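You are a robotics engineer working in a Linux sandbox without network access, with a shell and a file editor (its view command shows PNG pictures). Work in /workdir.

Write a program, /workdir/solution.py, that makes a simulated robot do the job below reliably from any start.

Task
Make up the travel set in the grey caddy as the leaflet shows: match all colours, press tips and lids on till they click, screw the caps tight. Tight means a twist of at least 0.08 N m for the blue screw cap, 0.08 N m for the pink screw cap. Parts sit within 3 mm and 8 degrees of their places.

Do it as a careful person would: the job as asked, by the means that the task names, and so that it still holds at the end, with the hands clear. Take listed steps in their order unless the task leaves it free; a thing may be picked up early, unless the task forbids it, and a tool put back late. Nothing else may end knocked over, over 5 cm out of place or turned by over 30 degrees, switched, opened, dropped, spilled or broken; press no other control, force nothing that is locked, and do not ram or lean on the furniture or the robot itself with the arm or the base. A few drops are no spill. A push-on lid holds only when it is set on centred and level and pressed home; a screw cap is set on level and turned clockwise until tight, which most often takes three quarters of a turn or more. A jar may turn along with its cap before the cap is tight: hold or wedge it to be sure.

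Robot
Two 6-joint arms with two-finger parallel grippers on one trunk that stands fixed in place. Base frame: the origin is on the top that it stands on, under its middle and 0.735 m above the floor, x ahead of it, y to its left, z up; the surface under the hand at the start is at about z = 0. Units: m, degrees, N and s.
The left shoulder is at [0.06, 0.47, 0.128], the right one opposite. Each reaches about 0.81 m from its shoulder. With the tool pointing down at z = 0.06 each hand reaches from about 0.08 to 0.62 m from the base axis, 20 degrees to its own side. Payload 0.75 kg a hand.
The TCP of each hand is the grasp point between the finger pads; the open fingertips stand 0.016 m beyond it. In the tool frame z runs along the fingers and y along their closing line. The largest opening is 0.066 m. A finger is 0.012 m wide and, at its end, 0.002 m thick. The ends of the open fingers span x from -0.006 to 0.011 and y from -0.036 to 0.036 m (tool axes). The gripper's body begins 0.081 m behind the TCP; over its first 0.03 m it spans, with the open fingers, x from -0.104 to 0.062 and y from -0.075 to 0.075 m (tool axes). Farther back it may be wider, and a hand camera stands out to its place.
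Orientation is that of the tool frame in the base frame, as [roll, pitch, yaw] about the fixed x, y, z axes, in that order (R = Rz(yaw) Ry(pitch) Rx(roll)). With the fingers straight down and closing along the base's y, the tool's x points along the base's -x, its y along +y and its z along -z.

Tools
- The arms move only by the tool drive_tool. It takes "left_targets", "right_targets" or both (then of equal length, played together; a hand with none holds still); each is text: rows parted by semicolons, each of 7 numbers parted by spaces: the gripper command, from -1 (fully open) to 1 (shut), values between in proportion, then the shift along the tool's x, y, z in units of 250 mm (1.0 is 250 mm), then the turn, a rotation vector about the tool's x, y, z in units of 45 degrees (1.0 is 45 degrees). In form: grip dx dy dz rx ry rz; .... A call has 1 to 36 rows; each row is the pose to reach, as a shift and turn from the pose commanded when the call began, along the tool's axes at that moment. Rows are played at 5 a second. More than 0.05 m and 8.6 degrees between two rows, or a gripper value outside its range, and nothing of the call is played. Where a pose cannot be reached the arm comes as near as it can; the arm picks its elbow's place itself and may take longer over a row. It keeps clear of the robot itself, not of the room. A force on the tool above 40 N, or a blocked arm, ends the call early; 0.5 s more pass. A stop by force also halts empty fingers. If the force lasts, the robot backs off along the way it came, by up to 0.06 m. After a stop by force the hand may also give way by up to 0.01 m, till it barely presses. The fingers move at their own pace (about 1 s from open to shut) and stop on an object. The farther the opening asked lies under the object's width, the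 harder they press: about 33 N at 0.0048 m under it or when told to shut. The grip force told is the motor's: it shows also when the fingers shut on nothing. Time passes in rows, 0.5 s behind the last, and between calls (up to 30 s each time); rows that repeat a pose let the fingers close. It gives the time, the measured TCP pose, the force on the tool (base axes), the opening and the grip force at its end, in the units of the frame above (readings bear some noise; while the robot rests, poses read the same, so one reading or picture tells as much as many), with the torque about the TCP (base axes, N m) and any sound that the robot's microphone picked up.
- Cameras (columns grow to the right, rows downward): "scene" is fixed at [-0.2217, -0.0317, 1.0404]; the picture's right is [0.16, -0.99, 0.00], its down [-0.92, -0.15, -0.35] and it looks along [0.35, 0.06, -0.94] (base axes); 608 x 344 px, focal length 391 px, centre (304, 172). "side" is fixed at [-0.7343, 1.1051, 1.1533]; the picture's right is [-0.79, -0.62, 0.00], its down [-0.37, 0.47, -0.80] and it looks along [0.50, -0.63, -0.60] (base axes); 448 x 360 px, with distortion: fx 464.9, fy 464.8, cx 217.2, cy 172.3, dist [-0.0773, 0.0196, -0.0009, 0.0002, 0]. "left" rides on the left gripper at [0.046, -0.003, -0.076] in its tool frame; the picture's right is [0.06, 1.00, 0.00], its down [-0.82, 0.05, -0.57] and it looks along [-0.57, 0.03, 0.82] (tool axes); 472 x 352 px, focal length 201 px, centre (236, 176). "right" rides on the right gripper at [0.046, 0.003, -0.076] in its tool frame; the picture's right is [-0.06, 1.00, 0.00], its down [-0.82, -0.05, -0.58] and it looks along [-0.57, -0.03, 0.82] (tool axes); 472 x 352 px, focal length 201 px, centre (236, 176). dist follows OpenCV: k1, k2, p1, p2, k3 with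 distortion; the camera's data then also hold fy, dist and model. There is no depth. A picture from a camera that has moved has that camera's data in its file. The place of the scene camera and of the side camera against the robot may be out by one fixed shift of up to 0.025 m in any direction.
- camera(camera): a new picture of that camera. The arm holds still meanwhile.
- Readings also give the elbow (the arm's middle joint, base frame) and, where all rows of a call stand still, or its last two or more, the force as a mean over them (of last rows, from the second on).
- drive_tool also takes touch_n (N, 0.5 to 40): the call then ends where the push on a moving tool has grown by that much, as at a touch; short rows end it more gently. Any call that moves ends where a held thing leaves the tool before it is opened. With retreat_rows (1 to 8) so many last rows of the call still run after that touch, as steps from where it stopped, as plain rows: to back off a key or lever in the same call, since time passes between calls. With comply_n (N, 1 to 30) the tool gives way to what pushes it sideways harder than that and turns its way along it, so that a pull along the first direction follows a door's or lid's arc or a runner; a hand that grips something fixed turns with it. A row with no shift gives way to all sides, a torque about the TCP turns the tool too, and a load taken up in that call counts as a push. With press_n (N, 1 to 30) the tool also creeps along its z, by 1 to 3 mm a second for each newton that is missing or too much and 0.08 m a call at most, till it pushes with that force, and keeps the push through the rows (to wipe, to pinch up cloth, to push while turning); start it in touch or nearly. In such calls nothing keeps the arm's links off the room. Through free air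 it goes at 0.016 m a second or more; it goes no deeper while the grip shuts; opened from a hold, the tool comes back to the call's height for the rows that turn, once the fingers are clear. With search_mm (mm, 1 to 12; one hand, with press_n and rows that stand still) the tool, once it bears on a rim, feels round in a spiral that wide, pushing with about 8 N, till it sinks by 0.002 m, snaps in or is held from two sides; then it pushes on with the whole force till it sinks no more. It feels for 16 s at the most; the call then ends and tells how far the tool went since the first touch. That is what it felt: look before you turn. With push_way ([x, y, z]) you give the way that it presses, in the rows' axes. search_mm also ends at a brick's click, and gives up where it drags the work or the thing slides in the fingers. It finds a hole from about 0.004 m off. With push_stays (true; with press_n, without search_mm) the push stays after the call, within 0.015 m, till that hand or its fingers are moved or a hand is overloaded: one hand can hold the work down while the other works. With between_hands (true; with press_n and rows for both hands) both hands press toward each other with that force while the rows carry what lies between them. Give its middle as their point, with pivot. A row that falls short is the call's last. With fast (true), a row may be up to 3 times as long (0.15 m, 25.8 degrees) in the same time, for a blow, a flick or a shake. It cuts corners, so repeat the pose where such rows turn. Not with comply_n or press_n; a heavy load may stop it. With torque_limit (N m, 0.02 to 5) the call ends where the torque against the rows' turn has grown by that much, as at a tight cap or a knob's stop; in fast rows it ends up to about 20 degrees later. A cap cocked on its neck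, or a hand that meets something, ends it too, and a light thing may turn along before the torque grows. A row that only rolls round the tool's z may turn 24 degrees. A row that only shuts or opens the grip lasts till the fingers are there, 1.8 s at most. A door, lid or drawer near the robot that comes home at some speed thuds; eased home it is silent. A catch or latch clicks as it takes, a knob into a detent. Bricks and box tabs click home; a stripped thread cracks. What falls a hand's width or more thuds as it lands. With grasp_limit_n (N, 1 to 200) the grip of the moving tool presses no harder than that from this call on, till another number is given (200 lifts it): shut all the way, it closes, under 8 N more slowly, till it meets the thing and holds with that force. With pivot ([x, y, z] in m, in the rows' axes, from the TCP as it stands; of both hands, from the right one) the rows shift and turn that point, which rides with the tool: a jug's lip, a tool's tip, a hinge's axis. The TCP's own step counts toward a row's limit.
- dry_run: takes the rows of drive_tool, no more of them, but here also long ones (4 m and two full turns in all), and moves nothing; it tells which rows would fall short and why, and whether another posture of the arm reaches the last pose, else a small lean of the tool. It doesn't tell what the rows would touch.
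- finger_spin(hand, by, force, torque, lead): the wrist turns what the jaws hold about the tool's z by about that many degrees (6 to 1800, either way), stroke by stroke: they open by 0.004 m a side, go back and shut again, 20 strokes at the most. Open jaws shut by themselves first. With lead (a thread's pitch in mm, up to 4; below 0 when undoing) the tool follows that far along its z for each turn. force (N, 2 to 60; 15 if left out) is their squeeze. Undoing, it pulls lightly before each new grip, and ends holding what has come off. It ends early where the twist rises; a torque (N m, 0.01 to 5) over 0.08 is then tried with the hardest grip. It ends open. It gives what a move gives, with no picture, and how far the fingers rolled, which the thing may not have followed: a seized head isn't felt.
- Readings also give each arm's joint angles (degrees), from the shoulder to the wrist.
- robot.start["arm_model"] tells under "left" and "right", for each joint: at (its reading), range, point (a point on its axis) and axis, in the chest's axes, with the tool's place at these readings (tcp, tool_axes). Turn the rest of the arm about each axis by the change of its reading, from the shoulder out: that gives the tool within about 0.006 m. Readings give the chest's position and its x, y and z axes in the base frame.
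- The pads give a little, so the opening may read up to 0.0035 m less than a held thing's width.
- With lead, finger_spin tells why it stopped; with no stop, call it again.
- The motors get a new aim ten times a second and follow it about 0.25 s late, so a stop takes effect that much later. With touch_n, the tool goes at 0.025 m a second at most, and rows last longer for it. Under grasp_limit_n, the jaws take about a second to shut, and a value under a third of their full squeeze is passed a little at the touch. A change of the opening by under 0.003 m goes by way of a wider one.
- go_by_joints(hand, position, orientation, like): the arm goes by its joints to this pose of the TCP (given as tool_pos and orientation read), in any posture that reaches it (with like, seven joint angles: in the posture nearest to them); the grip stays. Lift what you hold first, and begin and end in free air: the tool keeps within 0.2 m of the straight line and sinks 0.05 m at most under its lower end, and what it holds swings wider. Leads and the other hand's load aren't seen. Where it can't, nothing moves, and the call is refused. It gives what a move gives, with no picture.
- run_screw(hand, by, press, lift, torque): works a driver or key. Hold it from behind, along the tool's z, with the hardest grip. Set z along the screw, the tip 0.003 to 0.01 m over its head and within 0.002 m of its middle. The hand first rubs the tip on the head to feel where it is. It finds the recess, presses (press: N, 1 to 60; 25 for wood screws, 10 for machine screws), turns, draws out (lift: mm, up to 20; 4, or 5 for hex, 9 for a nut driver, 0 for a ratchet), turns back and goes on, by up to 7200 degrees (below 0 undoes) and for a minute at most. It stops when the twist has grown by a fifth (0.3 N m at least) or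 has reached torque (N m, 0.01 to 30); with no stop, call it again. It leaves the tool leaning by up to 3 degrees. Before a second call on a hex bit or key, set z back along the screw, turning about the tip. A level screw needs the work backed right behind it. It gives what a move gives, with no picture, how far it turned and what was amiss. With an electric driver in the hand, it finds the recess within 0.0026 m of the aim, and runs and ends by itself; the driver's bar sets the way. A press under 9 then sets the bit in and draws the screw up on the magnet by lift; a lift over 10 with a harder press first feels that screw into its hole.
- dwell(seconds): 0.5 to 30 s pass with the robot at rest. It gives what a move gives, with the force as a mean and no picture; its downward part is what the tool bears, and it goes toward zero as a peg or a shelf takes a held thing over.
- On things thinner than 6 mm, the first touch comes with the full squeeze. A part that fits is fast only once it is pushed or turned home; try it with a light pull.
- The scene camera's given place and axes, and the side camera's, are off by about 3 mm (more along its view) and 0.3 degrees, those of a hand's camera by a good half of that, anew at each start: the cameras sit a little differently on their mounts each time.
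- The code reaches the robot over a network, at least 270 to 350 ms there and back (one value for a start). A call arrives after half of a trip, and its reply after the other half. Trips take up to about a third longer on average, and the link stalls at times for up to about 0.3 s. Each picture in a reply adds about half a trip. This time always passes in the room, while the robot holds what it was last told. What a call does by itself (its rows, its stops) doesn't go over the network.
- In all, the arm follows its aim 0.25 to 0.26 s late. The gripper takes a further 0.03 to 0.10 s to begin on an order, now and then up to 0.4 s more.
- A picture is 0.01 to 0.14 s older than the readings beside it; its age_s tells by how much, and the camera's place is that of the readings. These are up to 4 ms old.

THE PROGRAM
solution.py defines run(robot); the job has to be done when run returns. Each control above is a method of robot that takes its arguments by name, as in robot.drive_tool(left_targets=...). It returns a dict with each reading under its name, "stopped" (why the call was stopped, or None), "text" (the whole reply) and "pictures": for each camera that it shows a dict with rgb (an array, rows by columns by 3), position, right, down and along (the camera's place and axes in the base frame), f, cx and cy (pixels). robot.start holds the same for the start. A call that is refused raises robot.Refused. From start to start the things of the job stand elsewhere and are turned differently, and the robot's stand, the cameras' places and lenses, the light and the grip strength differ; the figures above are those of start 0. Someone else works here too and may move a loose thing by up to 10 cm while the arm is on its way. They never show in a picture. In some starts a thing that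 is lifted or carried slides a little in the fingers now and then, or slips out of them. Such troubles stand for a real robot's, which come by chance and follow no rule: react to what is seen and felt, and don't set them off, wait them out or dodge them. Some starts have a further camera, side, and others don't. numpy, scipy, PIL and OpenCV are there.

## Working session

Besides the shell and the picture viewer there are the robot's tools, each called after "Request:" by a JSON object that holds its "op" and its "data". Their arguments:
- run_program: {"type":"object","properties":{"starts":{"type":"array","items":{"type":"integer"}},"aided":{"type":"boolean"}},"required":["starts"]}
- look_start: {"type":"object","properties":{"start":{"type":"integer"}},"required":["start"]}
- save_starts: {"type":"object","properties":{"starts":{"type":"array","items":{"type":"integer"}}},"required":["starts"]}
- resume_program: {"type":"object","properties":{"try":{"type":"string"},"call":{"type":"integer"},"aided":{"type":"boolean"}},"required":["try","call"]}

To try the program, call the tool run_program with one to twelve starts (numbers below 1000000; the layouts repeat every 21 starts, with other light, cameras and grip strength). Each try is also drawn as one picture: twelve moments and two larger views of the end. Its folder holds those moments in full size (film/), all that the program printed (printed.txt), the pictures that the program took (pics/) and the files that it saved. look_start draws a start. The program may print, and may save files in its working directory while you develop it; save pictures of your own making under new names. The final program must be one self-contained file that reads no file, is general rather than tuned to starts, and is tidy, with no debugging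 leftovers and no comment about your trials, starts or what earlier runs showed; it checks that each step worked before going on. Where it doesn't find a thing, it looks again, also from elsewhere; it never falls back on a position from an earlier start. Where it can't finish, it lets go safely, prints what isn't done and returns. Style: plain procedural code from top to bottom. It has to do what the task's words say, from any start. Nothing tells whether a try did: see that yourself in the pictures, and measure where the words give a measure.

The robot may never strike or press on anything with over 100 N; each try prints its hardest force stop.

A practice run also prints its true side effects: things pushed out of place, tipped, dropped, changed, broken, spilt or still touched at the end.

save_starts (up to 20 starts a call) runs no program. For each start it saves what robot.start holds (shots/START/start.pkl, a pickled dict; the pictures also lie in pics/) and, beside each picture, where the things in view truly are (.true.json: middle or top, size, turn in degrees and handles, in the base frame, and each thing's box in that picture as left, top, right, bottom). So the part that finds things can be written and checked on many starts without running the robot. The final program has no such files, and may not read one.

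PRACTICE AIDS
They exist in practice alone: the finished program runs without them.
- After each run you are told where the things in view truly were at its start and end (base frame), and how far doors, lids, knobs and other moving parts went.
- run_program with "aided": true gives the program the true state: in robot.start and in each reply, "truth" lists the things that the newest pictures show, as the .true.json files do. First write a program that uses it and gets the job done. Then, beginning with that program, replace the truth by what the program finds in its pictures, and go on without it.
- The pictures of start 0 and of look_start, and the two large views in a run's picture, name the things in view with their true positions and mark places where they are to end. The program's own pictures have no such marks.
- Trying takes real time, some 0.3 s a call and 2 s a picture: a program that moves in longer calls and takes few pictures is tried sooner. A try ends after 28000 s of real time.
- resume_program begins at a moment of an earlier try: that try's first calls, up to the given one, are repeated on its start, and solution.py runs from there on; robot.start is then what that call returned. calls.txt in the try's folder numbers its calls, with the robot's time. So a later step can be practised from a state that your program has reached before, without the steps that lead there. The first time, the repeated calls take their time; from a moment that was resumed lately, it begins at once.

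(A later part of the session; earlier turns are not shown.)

View /workdir/v/a.png

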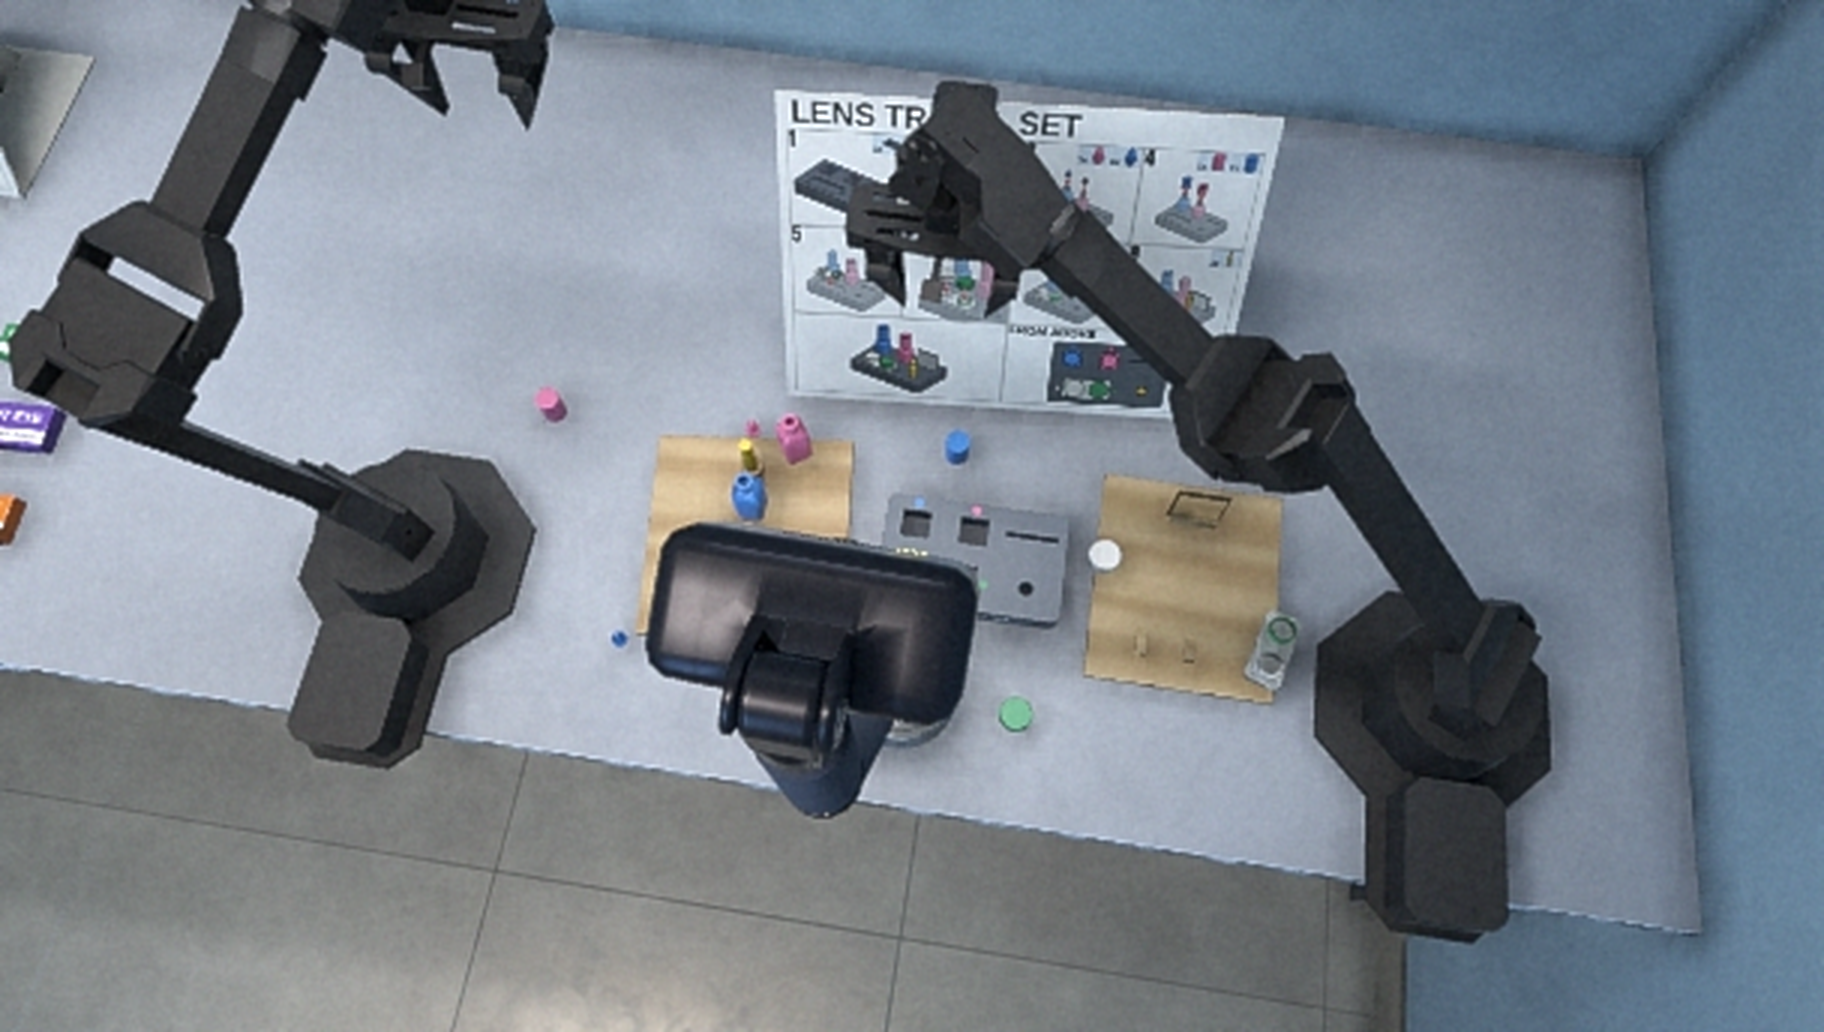

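View /workdir/v/b.png

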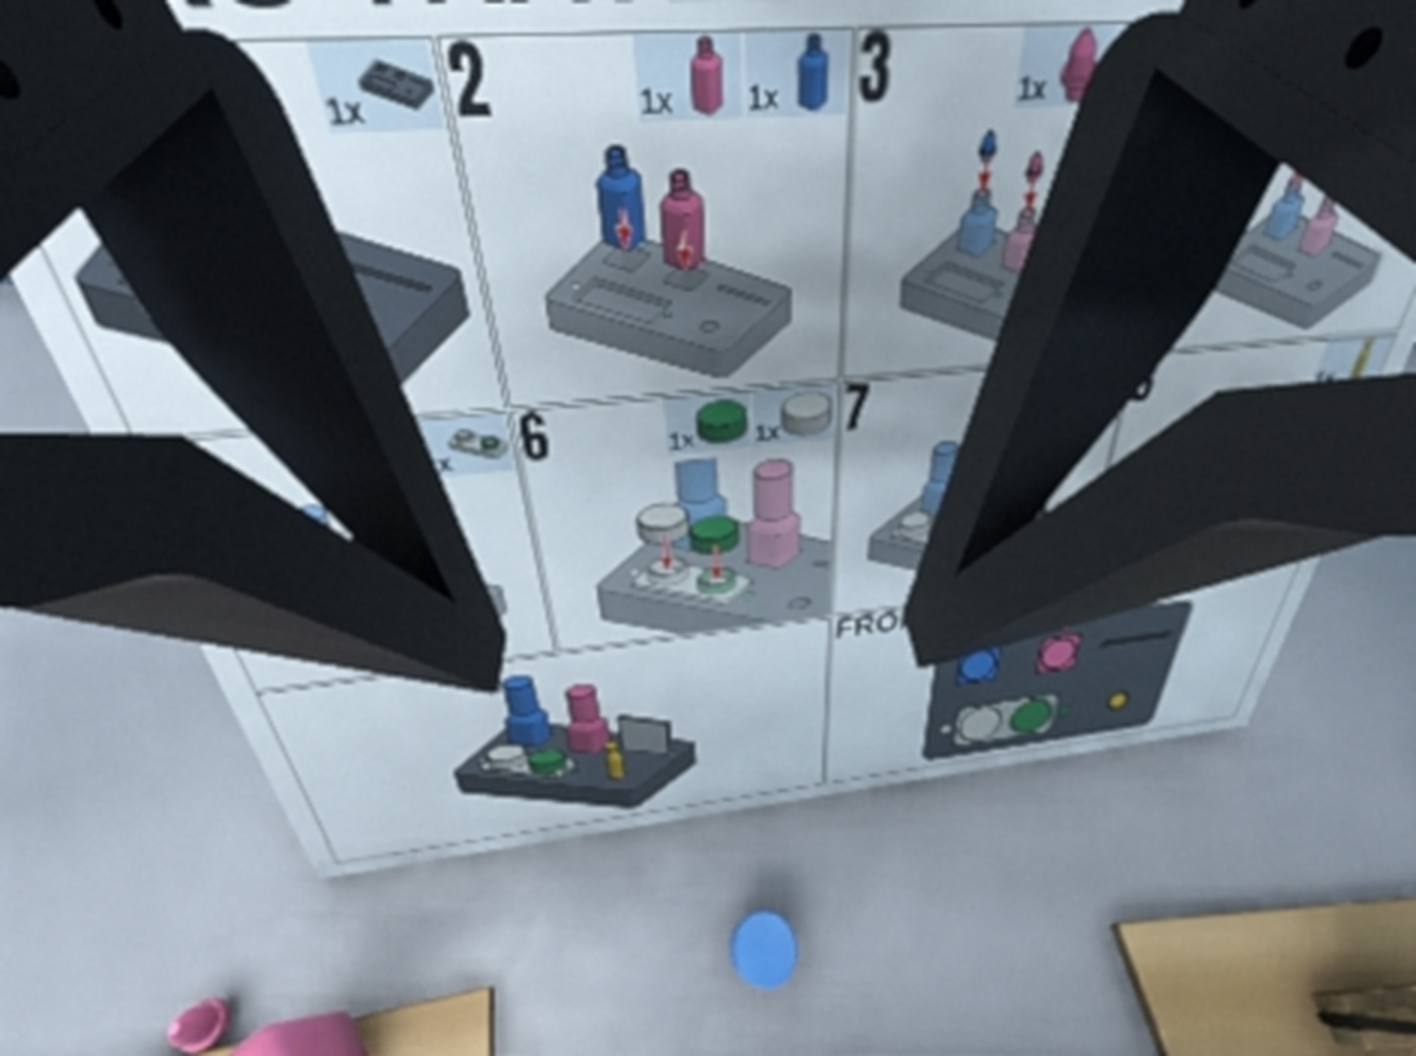

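```bash
cd /workdir; python3 -c "
import json,glob
for s in range(8,20):
    d=json.load(open(f'shots/{s}/pics/000_scene.true.json'))
    c=json.load(open(f'shots/{s}/pics/000_scene.json'))
    print('---',s,c['position'],c['f'])
    print('; '.join('%s %.0f %.0f %.0f y%d%s'%(t['name'].replace('travel set','').replace('dropper ','').replace('screw ','').replace('press ','').replace('parts board',''),*[1000*v for v in t['centre']],t['yaw'],' T%d'%t['tilt'] if t['tilt'] else '') for t in d['things']))
"
python3 -c "
from PIL import Image
for k in range(2):
    W=Image.new('RGB',(608*3,344*4))
    for i in range(10):
        im=Image.open(f'shots/{k*10+i}/pics/000_scene.png'); print(im.size,end=' ')
        W.paste(im,((i%3)*608,(i//3)*344))
    W.save(f'v/m{k}.png')
"; ls shots/*/pics/000_side.png | wc -l
```

```text
--- 8 [-0.3121, 0.0051, 1.3185] 472.6
travel caddy 165 -34 14 y78; blue bottle 42 161 41 y-6; pink bottle 94 196 41 y-93; flat lens case 213 -174 17 y-19; pocket mirror 206 -245 37 y-90; lens applicator 205 175 38 y-90; blue tip 6 -121 12 y175; blue cap 170 307 16 y141; pink tip 189 89 20 y-78; pink cap 189 395 16 y-146; white lid -6 -192 6 y25; green lid 101 -305 14 y57;  leaflet 383 14 133 y-86; first   140 175 10 y-90; second   140 -245 11 y-90
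--- 9 [0.2515, 0.1359, 1.1452] 461.2
travel caddy 148 12 14 y-108; blue bottle -36 -107 33 y-125; pink bottle 45 296 41 y64; flat lens case 22 -211 14 y133 T9; pocket mirror 206 -195 37 y-90; lens applicator 205 225 38 y-90; blue tip 15 211 6 y-104 T104; blue cap 105 359 16 y102; pink tip -22 241 12 y33; pink cap 159 371 16 y-24; white lid 95 -124 14 y36; green lid 186 -270 14 y-118; first   140 225 10 y-90
--- 10 [-0.1863, 0.0351, 1.1034] 392.0
travel caddy 120 22 14 y-84; blue bottle 72 167 21 y164 T90; pink bottle 217 33 33 y-74; flat lens case 77 -125 19 y127 T8; pocket mirror 206 -195 37 y-90; lens applicator 205 225 38 y-90; blue tip 3 200 12 y31; blue cap 268 246 11 y88 T90; pink tip 225 343 12 y-47; pink cap 11 243 11 y82 T91; white lid 49 -331 6 y42; green lid 189 -278 14 y76; first   140 225 10 y-90;  leaflet 392 43 133 y-92; second   140 -195 11 y-90
--- 11 [-0.0344, 0.0346, 1.0229] 359.8
travel caddy 127 -51 14 y-95; blue bottle 223 102 41 y-163; pink bottle -38 123 33 y-176; flat lens case 19 -192 14 y152 T8; pocket mirror 206 -245 37 y-90; lens applicator 205 175 38 y-90; blue tip 216 141 20 y103; blue cap 156 224 24 y-152; pink tip 82 293 12 y120; pink cap 247 329 16 y116; white lid 148 -299 14 y68; green lid -54 -232 6 y-80;  leaflet 364 18 133 y-91; first   140 175 10 y-90; second   140 -245 11 y-90
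--- 12 [-0.1166, 0.0206, 1.0774] 456.7
travel caddy 150 -43 14 y-90; blue bottle 9 324 33 y-158; pink bottle 142 56 34 y-90 T51; flat lens case 40 -144 12 y-3 T17; pocket mirror 206 -245 37 y-90; lens applicator 181 174 38 y-88; blue tip 241 178 6 y71 T104; blue cap 107 324 16 y-38; pink tip 247 -61 12 y89; pink cap 147 256 24 y-54; white lid 225 -320 14 y-59; green lid 393 -322 6 y-156;  leaflet 383 -23 133 y-89; first   116 172 10 y-88; second   140 -245 11 y-90
--- 13 [-0.1622, -0.0017, 1.1105] 361.4
travel caddy 137 0 14 y-85; blue bottle 271 225 31 y-177 T48; pink bottle 132 367 33 y-63; flat lens case 72 -289 17 y38; pocket mirror 214 -212 37 y-89; lens applicator 205 225 38 y-90; blue tip 7 252 6 y-99 T104; blue cap 55 202 24 y24; pink tip 169 192 20 y-87; pink cap 121 141 24 y36; white lid 242 -55 6 y-93; green lid 238 66 6 y164;  leaflet 374 36 133 y-90; first   140 225 10 y-90
--- 14 [-0.1025, -0.1067, 0.9535] 455.9
travel caddy 167 -80 14 y1; blue bottle 205 214 41 y-120; pink bottle 76 257 41 y119; flat lens case 205 -318 17 y87; pocket mirror 207 -240 37 y-91; lens applicator 205 175 38 y-90; blue tip 266 251 6 y-35 T104; blue cap -55 75 16 y-117; pink tip 140 301 12 y-13; pink cap 243 41 16 y-165; white lid 155 44 6 y161; green lid 0 -116 6 y158;  leaflet 386 -5 133 y-86; first   140 175 10 y-90; second   141 -239 11 y-91
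--- 15 [-0.1719, 0.2505, 0.95] 339.8
travel caddy 141 -28 14 y-92; blue bottle 43 132 41 y13; pink bottle 231 349 33 y-112; flat lens case 18 -265 9 y-88; pocket mirror 206 -245 37 y-90; lens applicator 205 175 38 y-90; blue tip 86 321 12 y39; blue cap 136 321 16 y99; pink tip 266 283 6 y118 T104; pink cap 263 237 11 y92 T90; white lid 9 -131 6 y-42; green lid 139 -313 14 y-105;  leaflet 367 -40 133 y-92; first   140 175 10 y-90; second   140 -245 11 y-90
--- 16 [-0.1672, -0.0371, 1.0144] 400.1
travel caddy 158 -56 14 y-89; blue bottle 179 135 41 y178; pink bottle 223 59 33 y175; flat lens case 20 -262 14 y-50 T9; pocket mirror 206 -245 37 y-90; lens applicator 205 175 38 y-90; blue cap 125 311 16 y107; pink tip 218 230 20 y-139; pink cap 67 197 24 y-40; white lid 101 -266 14 y-52; green lid 196 -339 11 y-132 T22;  leaflet 371 -10 133 y-90; first   140 175 10 y-90; second   140 -245 11 y-90
--- 17 [-0.2926, -0.0205, 1.3451] 472.6
travel caddy 151 -42 14 y-90; blue bottle -9 279 13 y-75 T90; pink bottle 226 389 33 y116; flat lens case 21 -156 13 y122 T9; pocket mirror 206 -245 37 y-90; lens applicator 205 175 38 y-90; blue tip 180 59 6 y117 T104; blue cap 31 317 16 y159; pink tip 142 320 12 y-63; pink cap 2 166 16 y-119; white lid 94 -338 11 y-166 T23; green lid 204 -303 14 y-62;  leaflet 387 16 133 y-89; first   140 175 10 y-90; second   140 -245 11 y-90
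--- 18 [-0.0945, 0.0796, 0.9451] 350.1
travel caddy 136 -46 14 y-88; blue bottle -41 72 33 y-75; pink bottle 55 231 41 y-55; flat lens case 18 -202 9 y103; pocket mirror 210 -253 37 y-91; lens applicator 205 175 38 y-90; blue tip 220 -39 12 y-156; blue cap -47 207 16 y-152; pink tip 269 100 7 y-66 T90; pink cap 105 230 24 y169; white lid 156 -269 14 y-106; green lid 237 -115 6 y86;  leaflet 382 -35 133 y-88; first   140 175 10 y-90; second   144 -251 11 y-91
--- 19 [-0.0902, -0.0743, 0.9931] 340.2
travel caddy 138 -53 14 y-91; blue bottle 35 131 41 y77; pink bottle 227 -99 33 y150; flat lens case 48 -253 19 y5 T13; pocket mirror 206 -245 37 y-90; lens applicator 197 167 38 y-93; blue tip -2 244 12 y-144; blue cap 136 297 11 y-1 T90; pink tip 116 140 20 y-2; pink cap 133 55 11 y-4 T90; white lid 38 -151 10 y-25 T17; green lid 160 -214 14 y-96;  leaflet 392 29 133 y-86; first   132 170 10 y-93; second   140 -245 11 y-90
(608, 344) (608, 344) (608, 344) (608, 344) (608, 344) (608, 344) (608, 344) (608, 344) (608, 344) (608, 344) (608, 344) (608, 344) (608, 344) (608, 344) (608, 344) (608, 344) (608, 344) (608, 344) (608, 344) (608, 344) 20
```

View /workdir/v/m0.png

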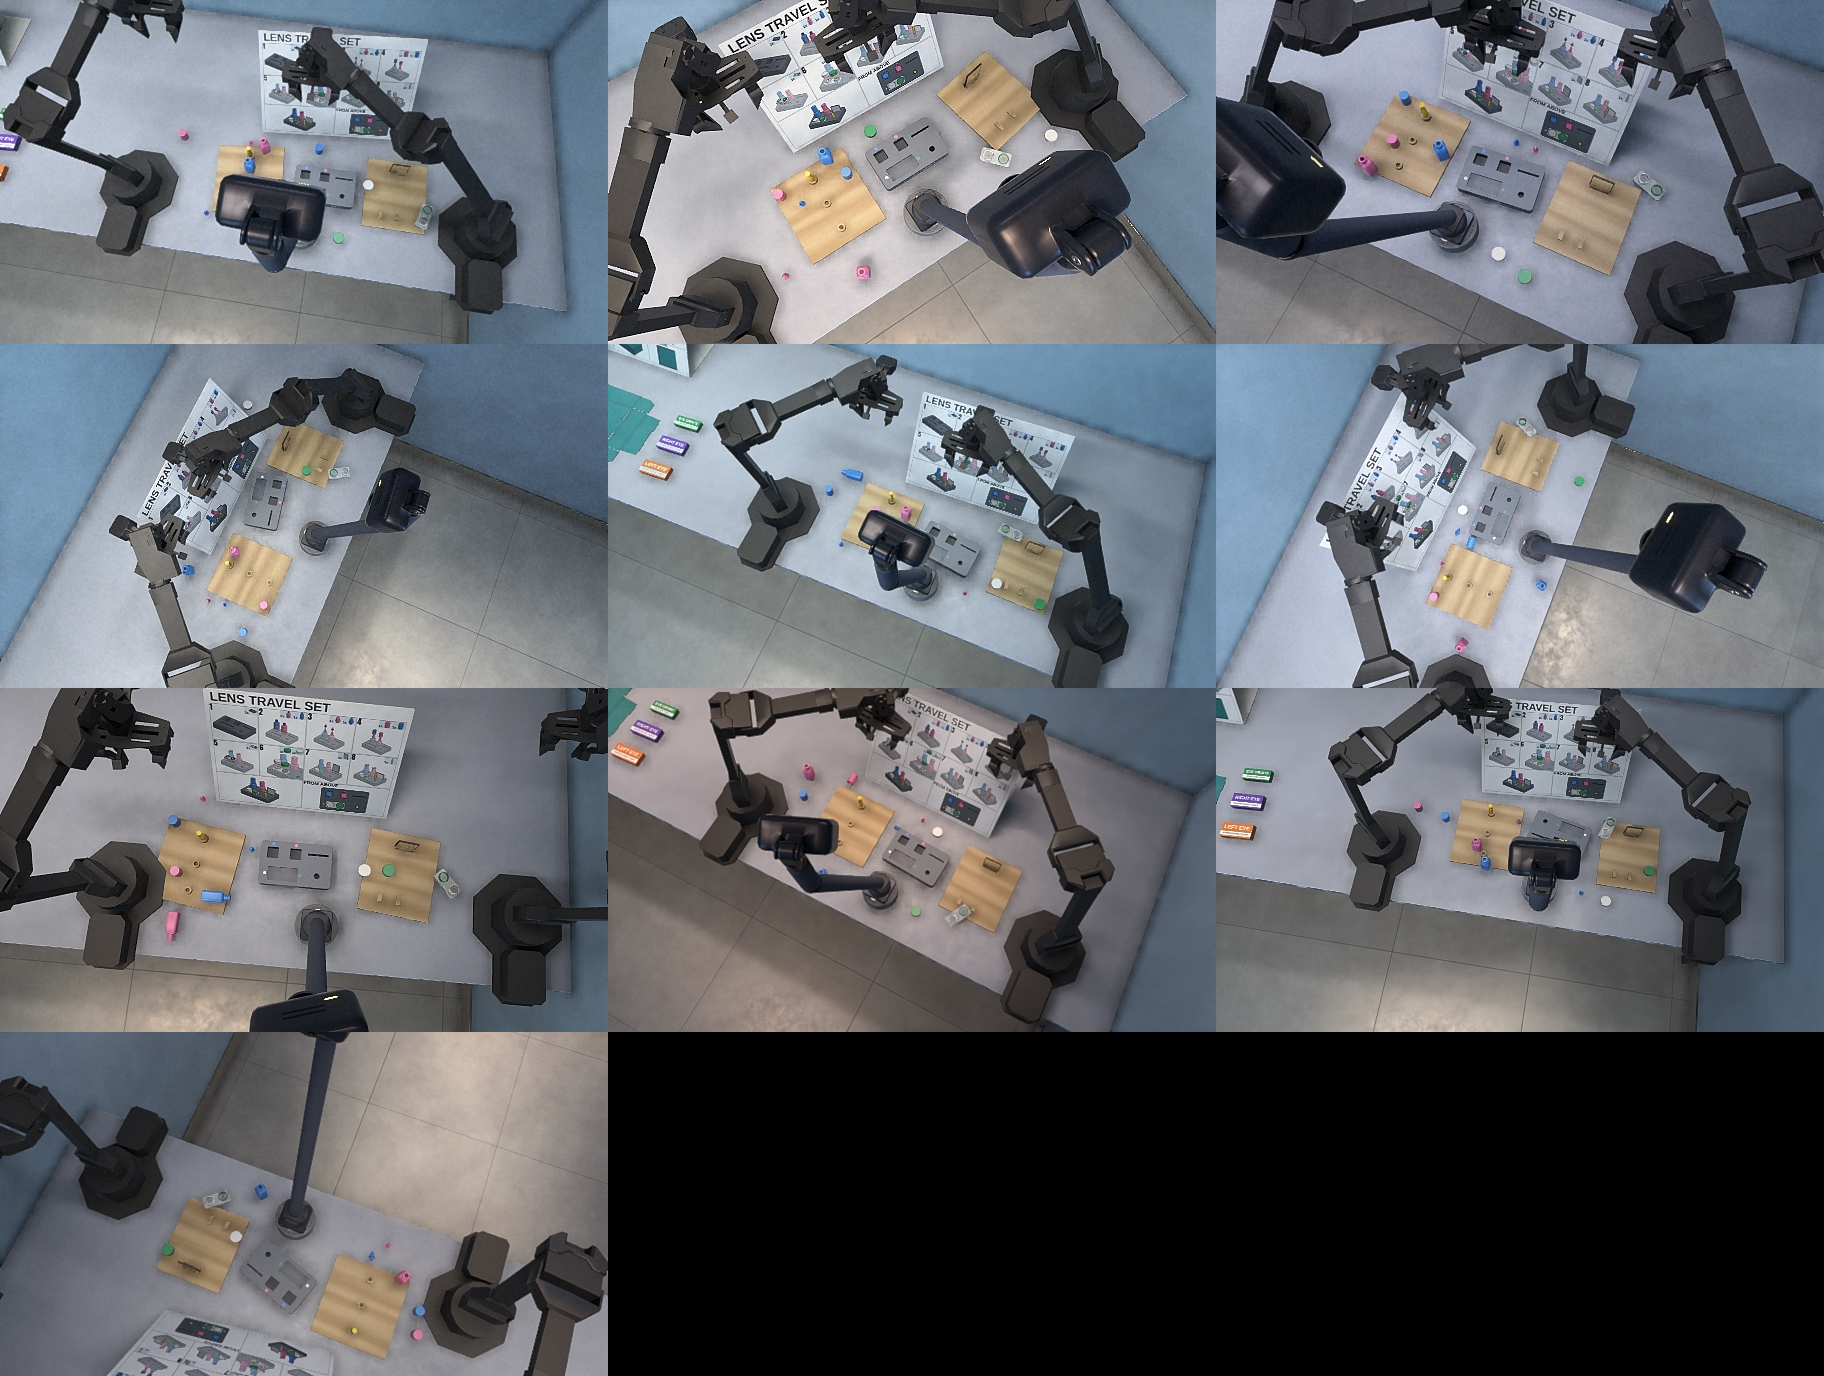

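View /workdir/v/m1.png

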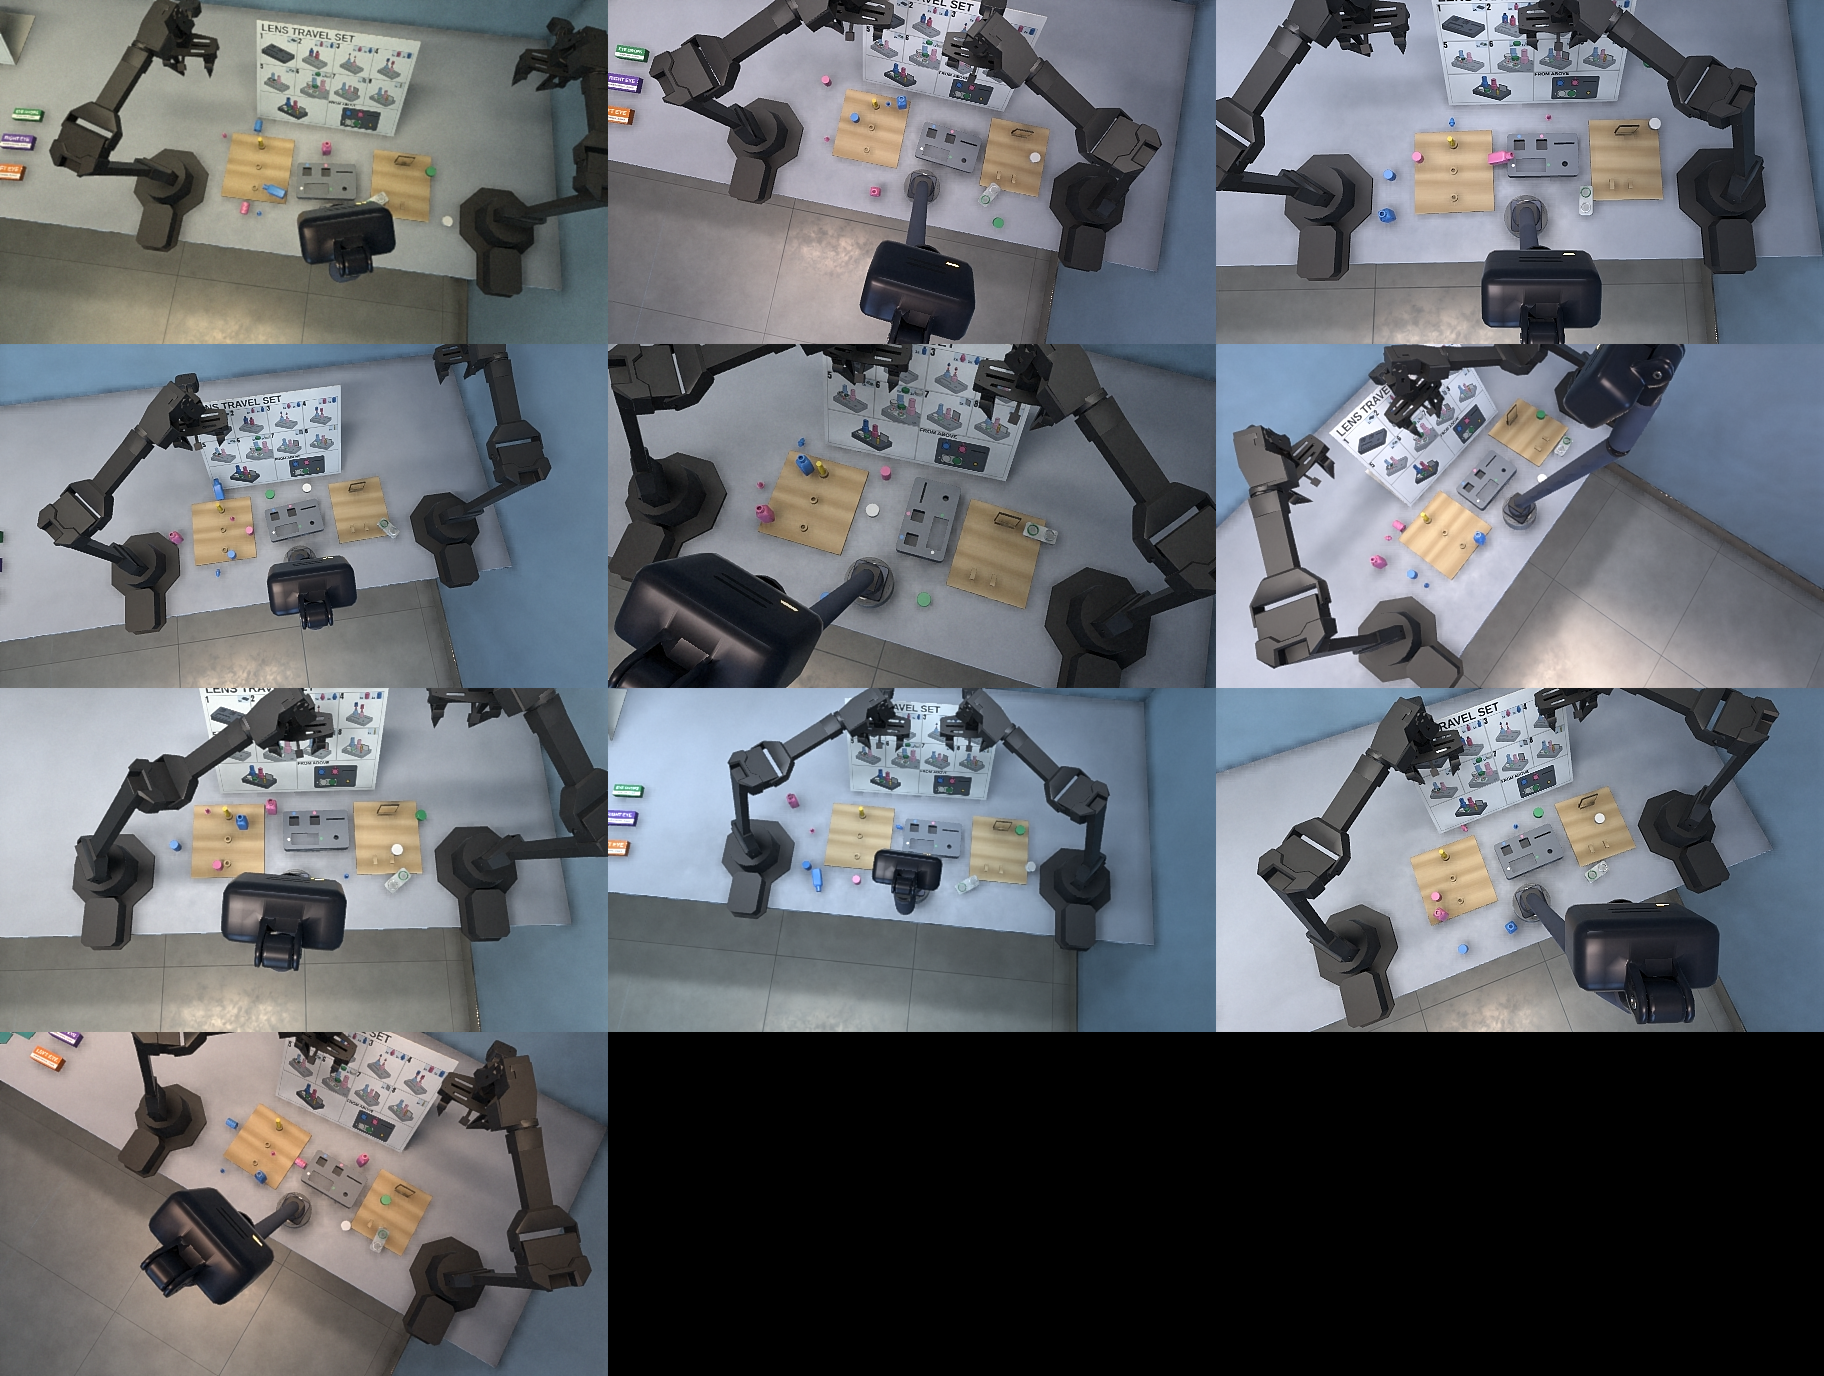

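```bash
cd /workdir; cat > solution.py <<'EOF'
import numpy as np, time, pickle
from scipy.spatial.transform import Rotation as Rot
def pose(r,h):
    T=np.eye(4);T[:3,:3]=Rot.from_euler('xyz',r[h+'_orientation'],degrees=True).as_matrix();T[:3,3]=r[h+'_tool_pos'];return T
def mk(p,yaw,pitch=0):
    T=np.eye(4);T[:3,:3]=(Rot.from_euler('z',yaw,degrees=True)*Rot.from_euler('y',pitch,degrees=True)*Rot.from_euler('xyz',[180,0,180],degrees=True)).as_matrix();T[:3,3]=p;return T
def run(robot):
    cmd={h:pose(robot.start,h) for h in('left','right')}
    log=[]
    def mv(h,T,g=-1,**k):
        D=np.linalg.inv(cmd[h])@T;rv=Rot.from_matrix(D[:3,:3]).as_rotvec(degrees=True)
        n=int(max(np.linalg.norm(D[:3,3])/0.03,np.linalg.norm(rv)/8,1))+1
        rows=[' '.join('%.5f'%v for v in [g,*(D[:3,3]*i/n/0.25),*(rv*i/n/45)]) for i in list(range(1,n+1))+[n,n]]
        t=time.time()
        r=robot.drive_tool(**{h+'_targets':';'.join(rows)},**k)
        cmd[h]=T
        E=np.linalg.inv(T)@pose(r,h)
        print('MOVE',h,n,'real',round(time.time()-t,2),'t',r['t'],'err',np.round((pose(r,h)[:3,3]-T[:3,3])*1000,1),np.round(Rot.from_matrix(E[:3,:3]).as_rotvec(degrees=True),2),list(r['pictures']),r['stopped'])
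        log.append(r)
        return r
    def cam(c):
        t=time.time();r=robot.camera(camera=c);print('CAM',c,round(time.time()-t,2),r['t']);log.append(r);return r
    print(dir(robot))
    r=mv('right',mk([0.15,-0.1,0.2],0));print(r['text']);print(r.keys())
    r=cam('right');print(r['text']);print(r.keys())
    r=mv('right',mk([0.15,-0.05,0.12],90));cam('right')
    r=mv('right',mk([0.14,-0.05,0.06],90));cam('right')
    r=mv('right',mk([0.14,-0.05,0.12],90,25));cam('right')
    r=mv('right',mk([0.12,-0.28,0.12],90,25));cam('right')
    r=mv('right',mk([0.09,-0.32,0.06],0));cam('right')
    r=mv('right',mk([0.2,-0.245,0.1],30));cam('right')
    r=mv('left',mk([0.16,0.2,0.15],-90));cam('left')
    r=mv('left',mk([0.19,0.17,0.11],-90));cam('left')
    r=mv('left',mk([0.19,0.22,0.11],-90,-30));cam('left')
    cam('scene')
    print(robot.dry_run(left_targets='-1 0 0 0.2 0 0 0; -1 3 0 0.2 0 0 0')['text'])
    pickle.dump(log,open('log.pkl','wb'))
EOF
```

```text
(no output)
```

Request:
{"op": "run_program", "data": {"starts": [0], "aided": true}}

```text
start 0: the program crashed; ended at 3 s after 2 calls; force stops 0; side effects: none; picture: runs/002_start0/film.png
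truly, at the start (base frame, m): travel caddy middle [0.13, -0.046, 0.014], turned -90.0 degrees; blue dropper bottle middle [0.154, 0.168, 0.041], turned -92.0 degrees; pink dropper bottle middle [0.218, 0.138, 0.041], turned -52.0 degrees; flat lens case middle [0.088, -0.326, 0.017], turned -17.0 degrees; pocket mirror middle [0.206, -0.245, 0.037], turned -90.0 degrees; lens applicator middle [0.191, 0.175, 0.038], turned -83.0 degrees; blue screw cap middle [0.242, -0.016, 0.016], turned 165.0 degrees; pink dropper tip middle [0.233, 0.184, 0.012], turned 163.0 degrees; pink screw cap middle [0.226, 0.383, 0.016], turned 120.0 degrees; white press lid middle [0.153, -0.167, 0.014], turned -132.0 degrees; green press lid middle [-0.004, -0.104, 0.006], turned 149.0 degrees; travel set leaflet middle [0.391, -0.043, 0.133], turned -85.0 degrees; first travel set parts board middle [0.126, 0.167, 0.01], turned -83.0 degrees; second travel set parts board middle [0.14, -0.245, 0.011], turned -90.0 degrees
truly, at the end (base frame, m): travel caddy middle [0.13, -0.046, 0.014], turned -90.0 degrees; blue dropper bottle middle [0.154, 0.168, 0.041], turned -92.0 degrees; pink dropper bottle middle [0.218, 0.138, 0.041], turned -52.0 degrees; flat lens case middle [0.088, -0.326, 0.017], turned -17.0 degrees; pocket mirror middle [0.206, -0.245, 0.037], turned -90.0 degrees; lens applicator middle [0.191, 0.175, 0.038], turned -83.0 degrees; blue screw cap middle [0.242, -0.016, 0.016], turned 165.0 degrees; pink screw cap middle [0.226, 0.383, 0.016], turned 120.0 degrees; white press lid middle [0.153, -0.167, 0.014], turned -132.0 degrees; green press lid middle [-0.004, -0.104, 0.006], turned 149.0 degrees; second travel set parts board middle [0.14, -0.245, 0.011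], turned -90.0 degrees; travel set leaflet middle [0.391, -0.043, 0.133], turned -85.0 degrees; first travel set parts board middle [0.126, 0.167, 0.01], turned -83.0 degrees
['Refused', '__class__', '__delattr__', '__dict__', '__dir__', '__doc__', '__eq__', '__firstlineno__', '__format__', '__ge__', '__getattr__', '__getattribute__', '__getstate__', '__gt__', '__hash__', '__init__', '__init_subclass__', '__le__', '__lt__', '__module__', '__ne__', '__new__', '__reduce__', '__reduce_ex__', '__repr__', '__setattr__', '__sizeof__', '__static_attributes__', '__str__', '__subclasshook__', '__weakref__', '_answer', '_n', 'start']
MOVE right 6 real 2.24 t 2.4 err [ 2.6  0.2 -2.1] [ 0.2 -0.1 -0.2] [] None
t: 2.4
left_tool_pos: [0.3312, 0.3721, 0.3293]
left_orientation: [179.7, -0.9, -179.9]
left_ft_force: [-0.1, -0.4, -0.2]
left_mean force: [-0.06, 0.36, -0.37]
left_torque: [0.01, 0.04, -0.01]
left_grip_width: 0.066
left_finger_force: 0.0
left_joint angles: [19.8, -9.9, 0.0, 81.4, 0.1, 109.5, 19.9]
left_elbow: [0.0669, 0.4679, 0.434]
right_tool_pos: [0.1526, -0.0998, 0.1979]
right_orientation: [-179.8, 0.1, -179.8]
right_ft_force: [0.8, 3.6, 1.7]
right_mean force: [1.05, 2.84, 0.9]
right_torque: [-0.05, 0.04, 0.04]
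right_grip_width: 0.066
right_finger_force: 0.1
right_joint angles: [76.0, 4.5, 0.0, 90.2, -0.1, 85.4, 75.7]
right_elbow: [0.0801, -0.3899, 0.4222]
right joints allow a turn about the tool's z of: [90.0, -250.0]
chest position: [0.0001, 0.0002, 0.128]
chest axes: [[1.0, 0.0, 0.0], [0.0, 1.0, 0.0], [0.0, 0.0, 1.0]]
dict_keys(['stopped', 'text', 't', 'left_tool_pos', 'left_orientation', 'left_ft_force', 'left_mean force', 'left_torque', 'left_grip_width', 'left_finger_force', 'left_joint angles', 'left_elbow', 'right_tool_pos', 'right_orientation', 'right_ft_force', 'right_mean force', 'right_torque', 'right_grip_width', 'right_finger_force', 'right_joint angles', 'right_elbow', "right joints allow a turn about the tool's z of", 'chest position', 'chest axes', 'truth', 'pictures'])
Traceback (most recent call last):
  File "solution.py", line 25, in run
    r=cam('right');print(r['text']);print(r.keys())
  File "solution.py", line 22, in cam
    t=time.time();r=robot.camera(camera=c);print('CAM',c,round(time.time()-t,2),r['t']);log.append(r);return r
                                                                                ~^^^^^
KeyError: 't'
```

```bash
cd /workdir; ls -lt | head; 
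```

```text
total 24
drwxr-xr-x  3 agent agent 4096 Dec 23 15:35 runs
-rw-r--r--  1 agent agent 2131 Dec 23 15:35 solution.py
drwxr-xr-x  2 agent agent 4096 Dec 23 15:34 v
drwxr-xr-x 22 agent agent 4096 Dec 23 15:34 shots
drwxr-xr-x  2 agent agent 4096 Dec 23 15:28 pics
drwxr-xr-x  3 agent agent 4096 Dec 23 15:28 start0
```

```bash
cd /workdir; sed -i "s/round(time.time()-t,2),r\['t'\]);log/round(time.time()-t,2),r.get('t'));log/" solution.py; ls -R runs; cat runs/*/calls.txt
```

```text
runs:
002_start0

runs/002_start0:
calls.txt
film
film.png
pics
printed.txt
solution.py

runs/002_start0/film:
00_0s.png
01_0s.png
02_0s.png
03_0s.png
04_0s.png
05_0s.png
06_3s.png
07_3s.png
08_3s.png
09_3s.png
10_3s.png
11_3s.png

runs/002_start0/pics:
000_left.json
000_left.png
000_right.json
000_right.png
000_scene.json
000_scene.png
000_side.json
000_side.png
002_right.json
002_right.png
1 2.4 s drive_tool
2 2.7 s camera
```

Request:
{"op": "run_program", "data": {"starts": [0], "aided": true}}

```text
start 0: the program ran to its end; ended at 31 s after 22 calls; force stops 0; side effects: none; picture: runs/003_start0/film.png
truly, at the start (base frame, m): travel caddy middle [0.13, -0.046, 0.014], turned -90.0 degrees; blue dropper bottle middle [0.154, 0.168, 0.041], turned -92.0 degrees; pink dropper bottle middle [0.218, 0.138, 0.041], turned -52.0 degrees; flat lens case middle [0.088, -0.326, 0.017], turned -17.0 degrees; pocket mirror middle [0.206, -0.245, 0.037], turned -90.0 degrees; lens applicator middle [0.191, 0.175, 0.038], turned -83.0 degrees; blue screw cap middle [0.242, -0.016, 0.016], turned 165.0 degrees; pink dropper tip middle [0.233, 0.184, 0.012], turned 163.0 degrees; pink screw cap middle [0.226, 0.383, 0.016], turned 120.0 degrees; white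 press lid middle [0.153, -0.167, 0.014], turned -132.0 degrees; green press lid middle [-0.004, -0.104, 0.006], turned 149.0 degrees; travel set leaflet middle [0.391, -0.043, 0.133], turned -85.0 degrees; first travel set parts board middle [0.126, 0.167, 0.01], turned -83.0 degrees; second travel set parts board middle [0.14, -0.245, 0.011], turned -90.0 degrees
truly, at the end (base frame, m): travel caddy middle [0.13, -0.046, 0.014], turned -90.0 degrees; blue dropper bottle middle [0.154, 0.168, 0.041], turned -92.0 degrees; pink dropper bottle middle [0.218, 0.138, 0.041], turned -52.0 degrees; flat lens case middle [0.088, -0.326, 0.017], turned -17.0 degrees; pocket mirror middle [0.206, -0.245, 0.037], turned -90.0 degrees; lens applicator middle [0.191, 0.175, 0.038], turned -83.0 degrees; blue screw cap middle [0.242, -0.016, 0.016], turned 165.0 degrees; pink dropper tip middle [0.233, 0.184, 0.012], turned 163.0 degrees; pink screw cap middle [0.226, 0.383, 0.016], turned 120.0 degrees; white press lid middle [0.153, -0.167, 0.014], turned -132.0 degrees; green press lid middle [-0.004, -0.104, 0.006], turned 149.0 degrees; second travel set parts board middle [0.14, -0.245, 0.011], turned -90.0 degrees; first travel set parts board middle [0.126, 0.167, 0.01], turned -83.0 degrees; travel set leaflet middle [0.391, -0.043, 0.133], turned -85.0 degrees
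s: [0.3312, 0.3721, 0.3293]
left_orientation: [179.7, -0.9, -179.9]
left_ft_force: [-0.1, -0.4, -0.2]
left_mean force: [-0.06, 0.37, -0.37]
left_torque: [0.01, 0.04, -0.01]
left_grip_width: 0.066
left_finger_force: 0.0
left_joint angles: [19.8, -9.9, 0.0, 81.4, 0.1, 109.5, 19.9]
left_elbow: [0.0669, 0.4679, 0.434]
right_tool_pos: [0.1525, -0.1001, 0.1975]
right_orientation: [-179.8, 0.1, -179.8]
right_ft_force: [0.8, 3.6, 1.7]
right_mean force: [1.06, 2.83, 0.9]
right_torque: [-0.05, 0.04, 0.04]
right_grip_width: 0.066
right_finger_force: 0.1
right_joint angles: [76.0, 4.5, 0.0, 90.3, -0.1, 85.3, 75.8]
right_elbow: [0.0801, -0.3899, 0.4222]
right joints allow a turn about the tool's z of: [90.0, -250.0]
chest position: [0.0001, 0.0002, 0.128]
chest axes: [[1.0, 0.0, 0.0], [0.0, 1.0, 0.0], [0.0, 0.0, 1.0]]
dict_keys(['stopped', 'text', 't', 'left_tool_pos', 'left_orientation', 'left_ft_force', 'left_mean force', 'left_torque', 'left_grip_width', 'left_finger_force', 'left_joint angles', 'left_elbow', 'right_tool_pos', 'right_orientation', 'right_ft_force', 'right_mean force', 'right_torque', 'right_grip_width', 'right_finger_force', 'right_joint angles', 'right_elbow', "right joints allow a turn about the tool's z of", 'chest position', 'chest axes', 'truth', 'pictures'])
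CAM right 1.1 None
taken
dict_keys(['stopped', 'text', 'taken', 'truth', 'pictures'])
MOVE right 12 real 3.35 t 6.5 err [ 1.5 -4.7  1.2] [0.3 0.1 0.9] [] None
CAM right 1.52 None
MOVE right 3 real 1.76 t 8.8 err [1.7 1.5 6.1] [ 0.5 -0.8 -0.2] [] None
CAM right 1.03 None
MOVE right 4 real 1.86 t 11.2 err [ 2.7 -2.7  2.5] [ 0.17 -0.5   0.27] [] None
CAM right 1.05 None
MOVE right 8 real 3.09 t 14.5 err [-1.8  1.6  0.2] [ 0.47 -0.7   0.28] [] None
CAM right 1.03 None
MOVE right 12 real 2.99 t 18.2 err [3.4 2.8 2.7] [ 0.01  0.2  -3.6 ] [] None
CAM right 1.42 None
MOVE right 5 real 2.12 t 21.0 err [-6.3  6.2 -0.3] [-0.17  0.81 -3.7 ] [] None
CAM right 1.17 None
MOVE left 12 real 3.63 t 25.1 err [1.6 1.1 1.7] [-0.7  0.1 -0.6] [] None
CAM left 1.43 None
MOVE left 2 real 1.64 t 27.2 err [-2.   2.6 -2.5] [-0.3  0.9  0.2] [] None
CAM left 1.09 None
MOVE left 4 real 2.12 t 29.7 err [ 0.5 -0.9 -1.4] [-0.3   0.6   0.35] [] None
CAM left 1.19 None
CAM scene 1.0 None
left hand would fall short: row 2 (row 2: the arm would meet the robot's body; short by 0.613 m and 0.0 degrees; no clear posture reaches the last pose from here; it does with the tool turned by [30.0, 0.0, 0.0] degrees about the base axes)
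```

```bash
cd /workdir; ls -R runs | tail -50 
```

```text
log.pkl
pics
printed.txt
solution.py

runs/003_start0/film:
00_0s.png
01_6s.png
02_6s.png
03_12s.png
04_12s.png
05_18s.png
06_18s.png
07_25s.png
08_25s.png
09_31s.png
10_31s.png
11_31s.png

runs/003_start0/pics:
000_left.json
000_left.png
000_right.json
000_right.png
000_scene.json
000_scene.png
000_side.json
000_side.png
002_right.json
002_right.png
005_right.json
005_right.png
007_right.json
007_right.png
009_right.json
009_right.png
012_right.json
012_right.png
015_right.json
015_right.png
017_right.json
017_right.png
020_left.json
020_left.png
022_left.json
022_left.png
024_left.json
024_left.png
025_scene.json
025_scene.png
```

```bash
cd /workdir; cat > mont.py <<'EOF'
import sys
from PIL import Image, ImageDraw
def mont(files,out,cols=3,scale=1.0,rot=False):
    ims=[Image.open(f).convert('RGB') for f in files]
    ims=[im.resize((int(im.width*scale),int(im.height*scale)),Image.LANCZOS) for im in ims]
    if rot: ims=[im.rotate(180) for im in ims]
    w=max(i.width for i in ims);h=max(i.height for i in ims)
    W=Image.new('RGB',(w*cols,h*((len(ims)+cols-1)//cols)))
    for i,im in enumerate(ims):
        ImageDraw.Draw(im).text((3,h-14),files[i].split('/')[-1],fill=(255,255,0))
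        W.paste(im,((i%cols)*w,(i//cols)*h))
    W.save(out)
if __name__=='__main__':
    mont(sys.argv[4:],sys.argv[1],int(sys.argv[2]),float(sys.argv[3]))
EOF
P=runs/003_start0/pics; python3 mont.py v/a.png 2 2 $P/005_right.png $P/007_right.png $P/009_right.png $P/012_right.png;  python3 mont.py v/b.png 2 2 $P/015_right.png $P/017_right.png $P/022_left.png $P/024_left.png
```

```text
(no output)
```

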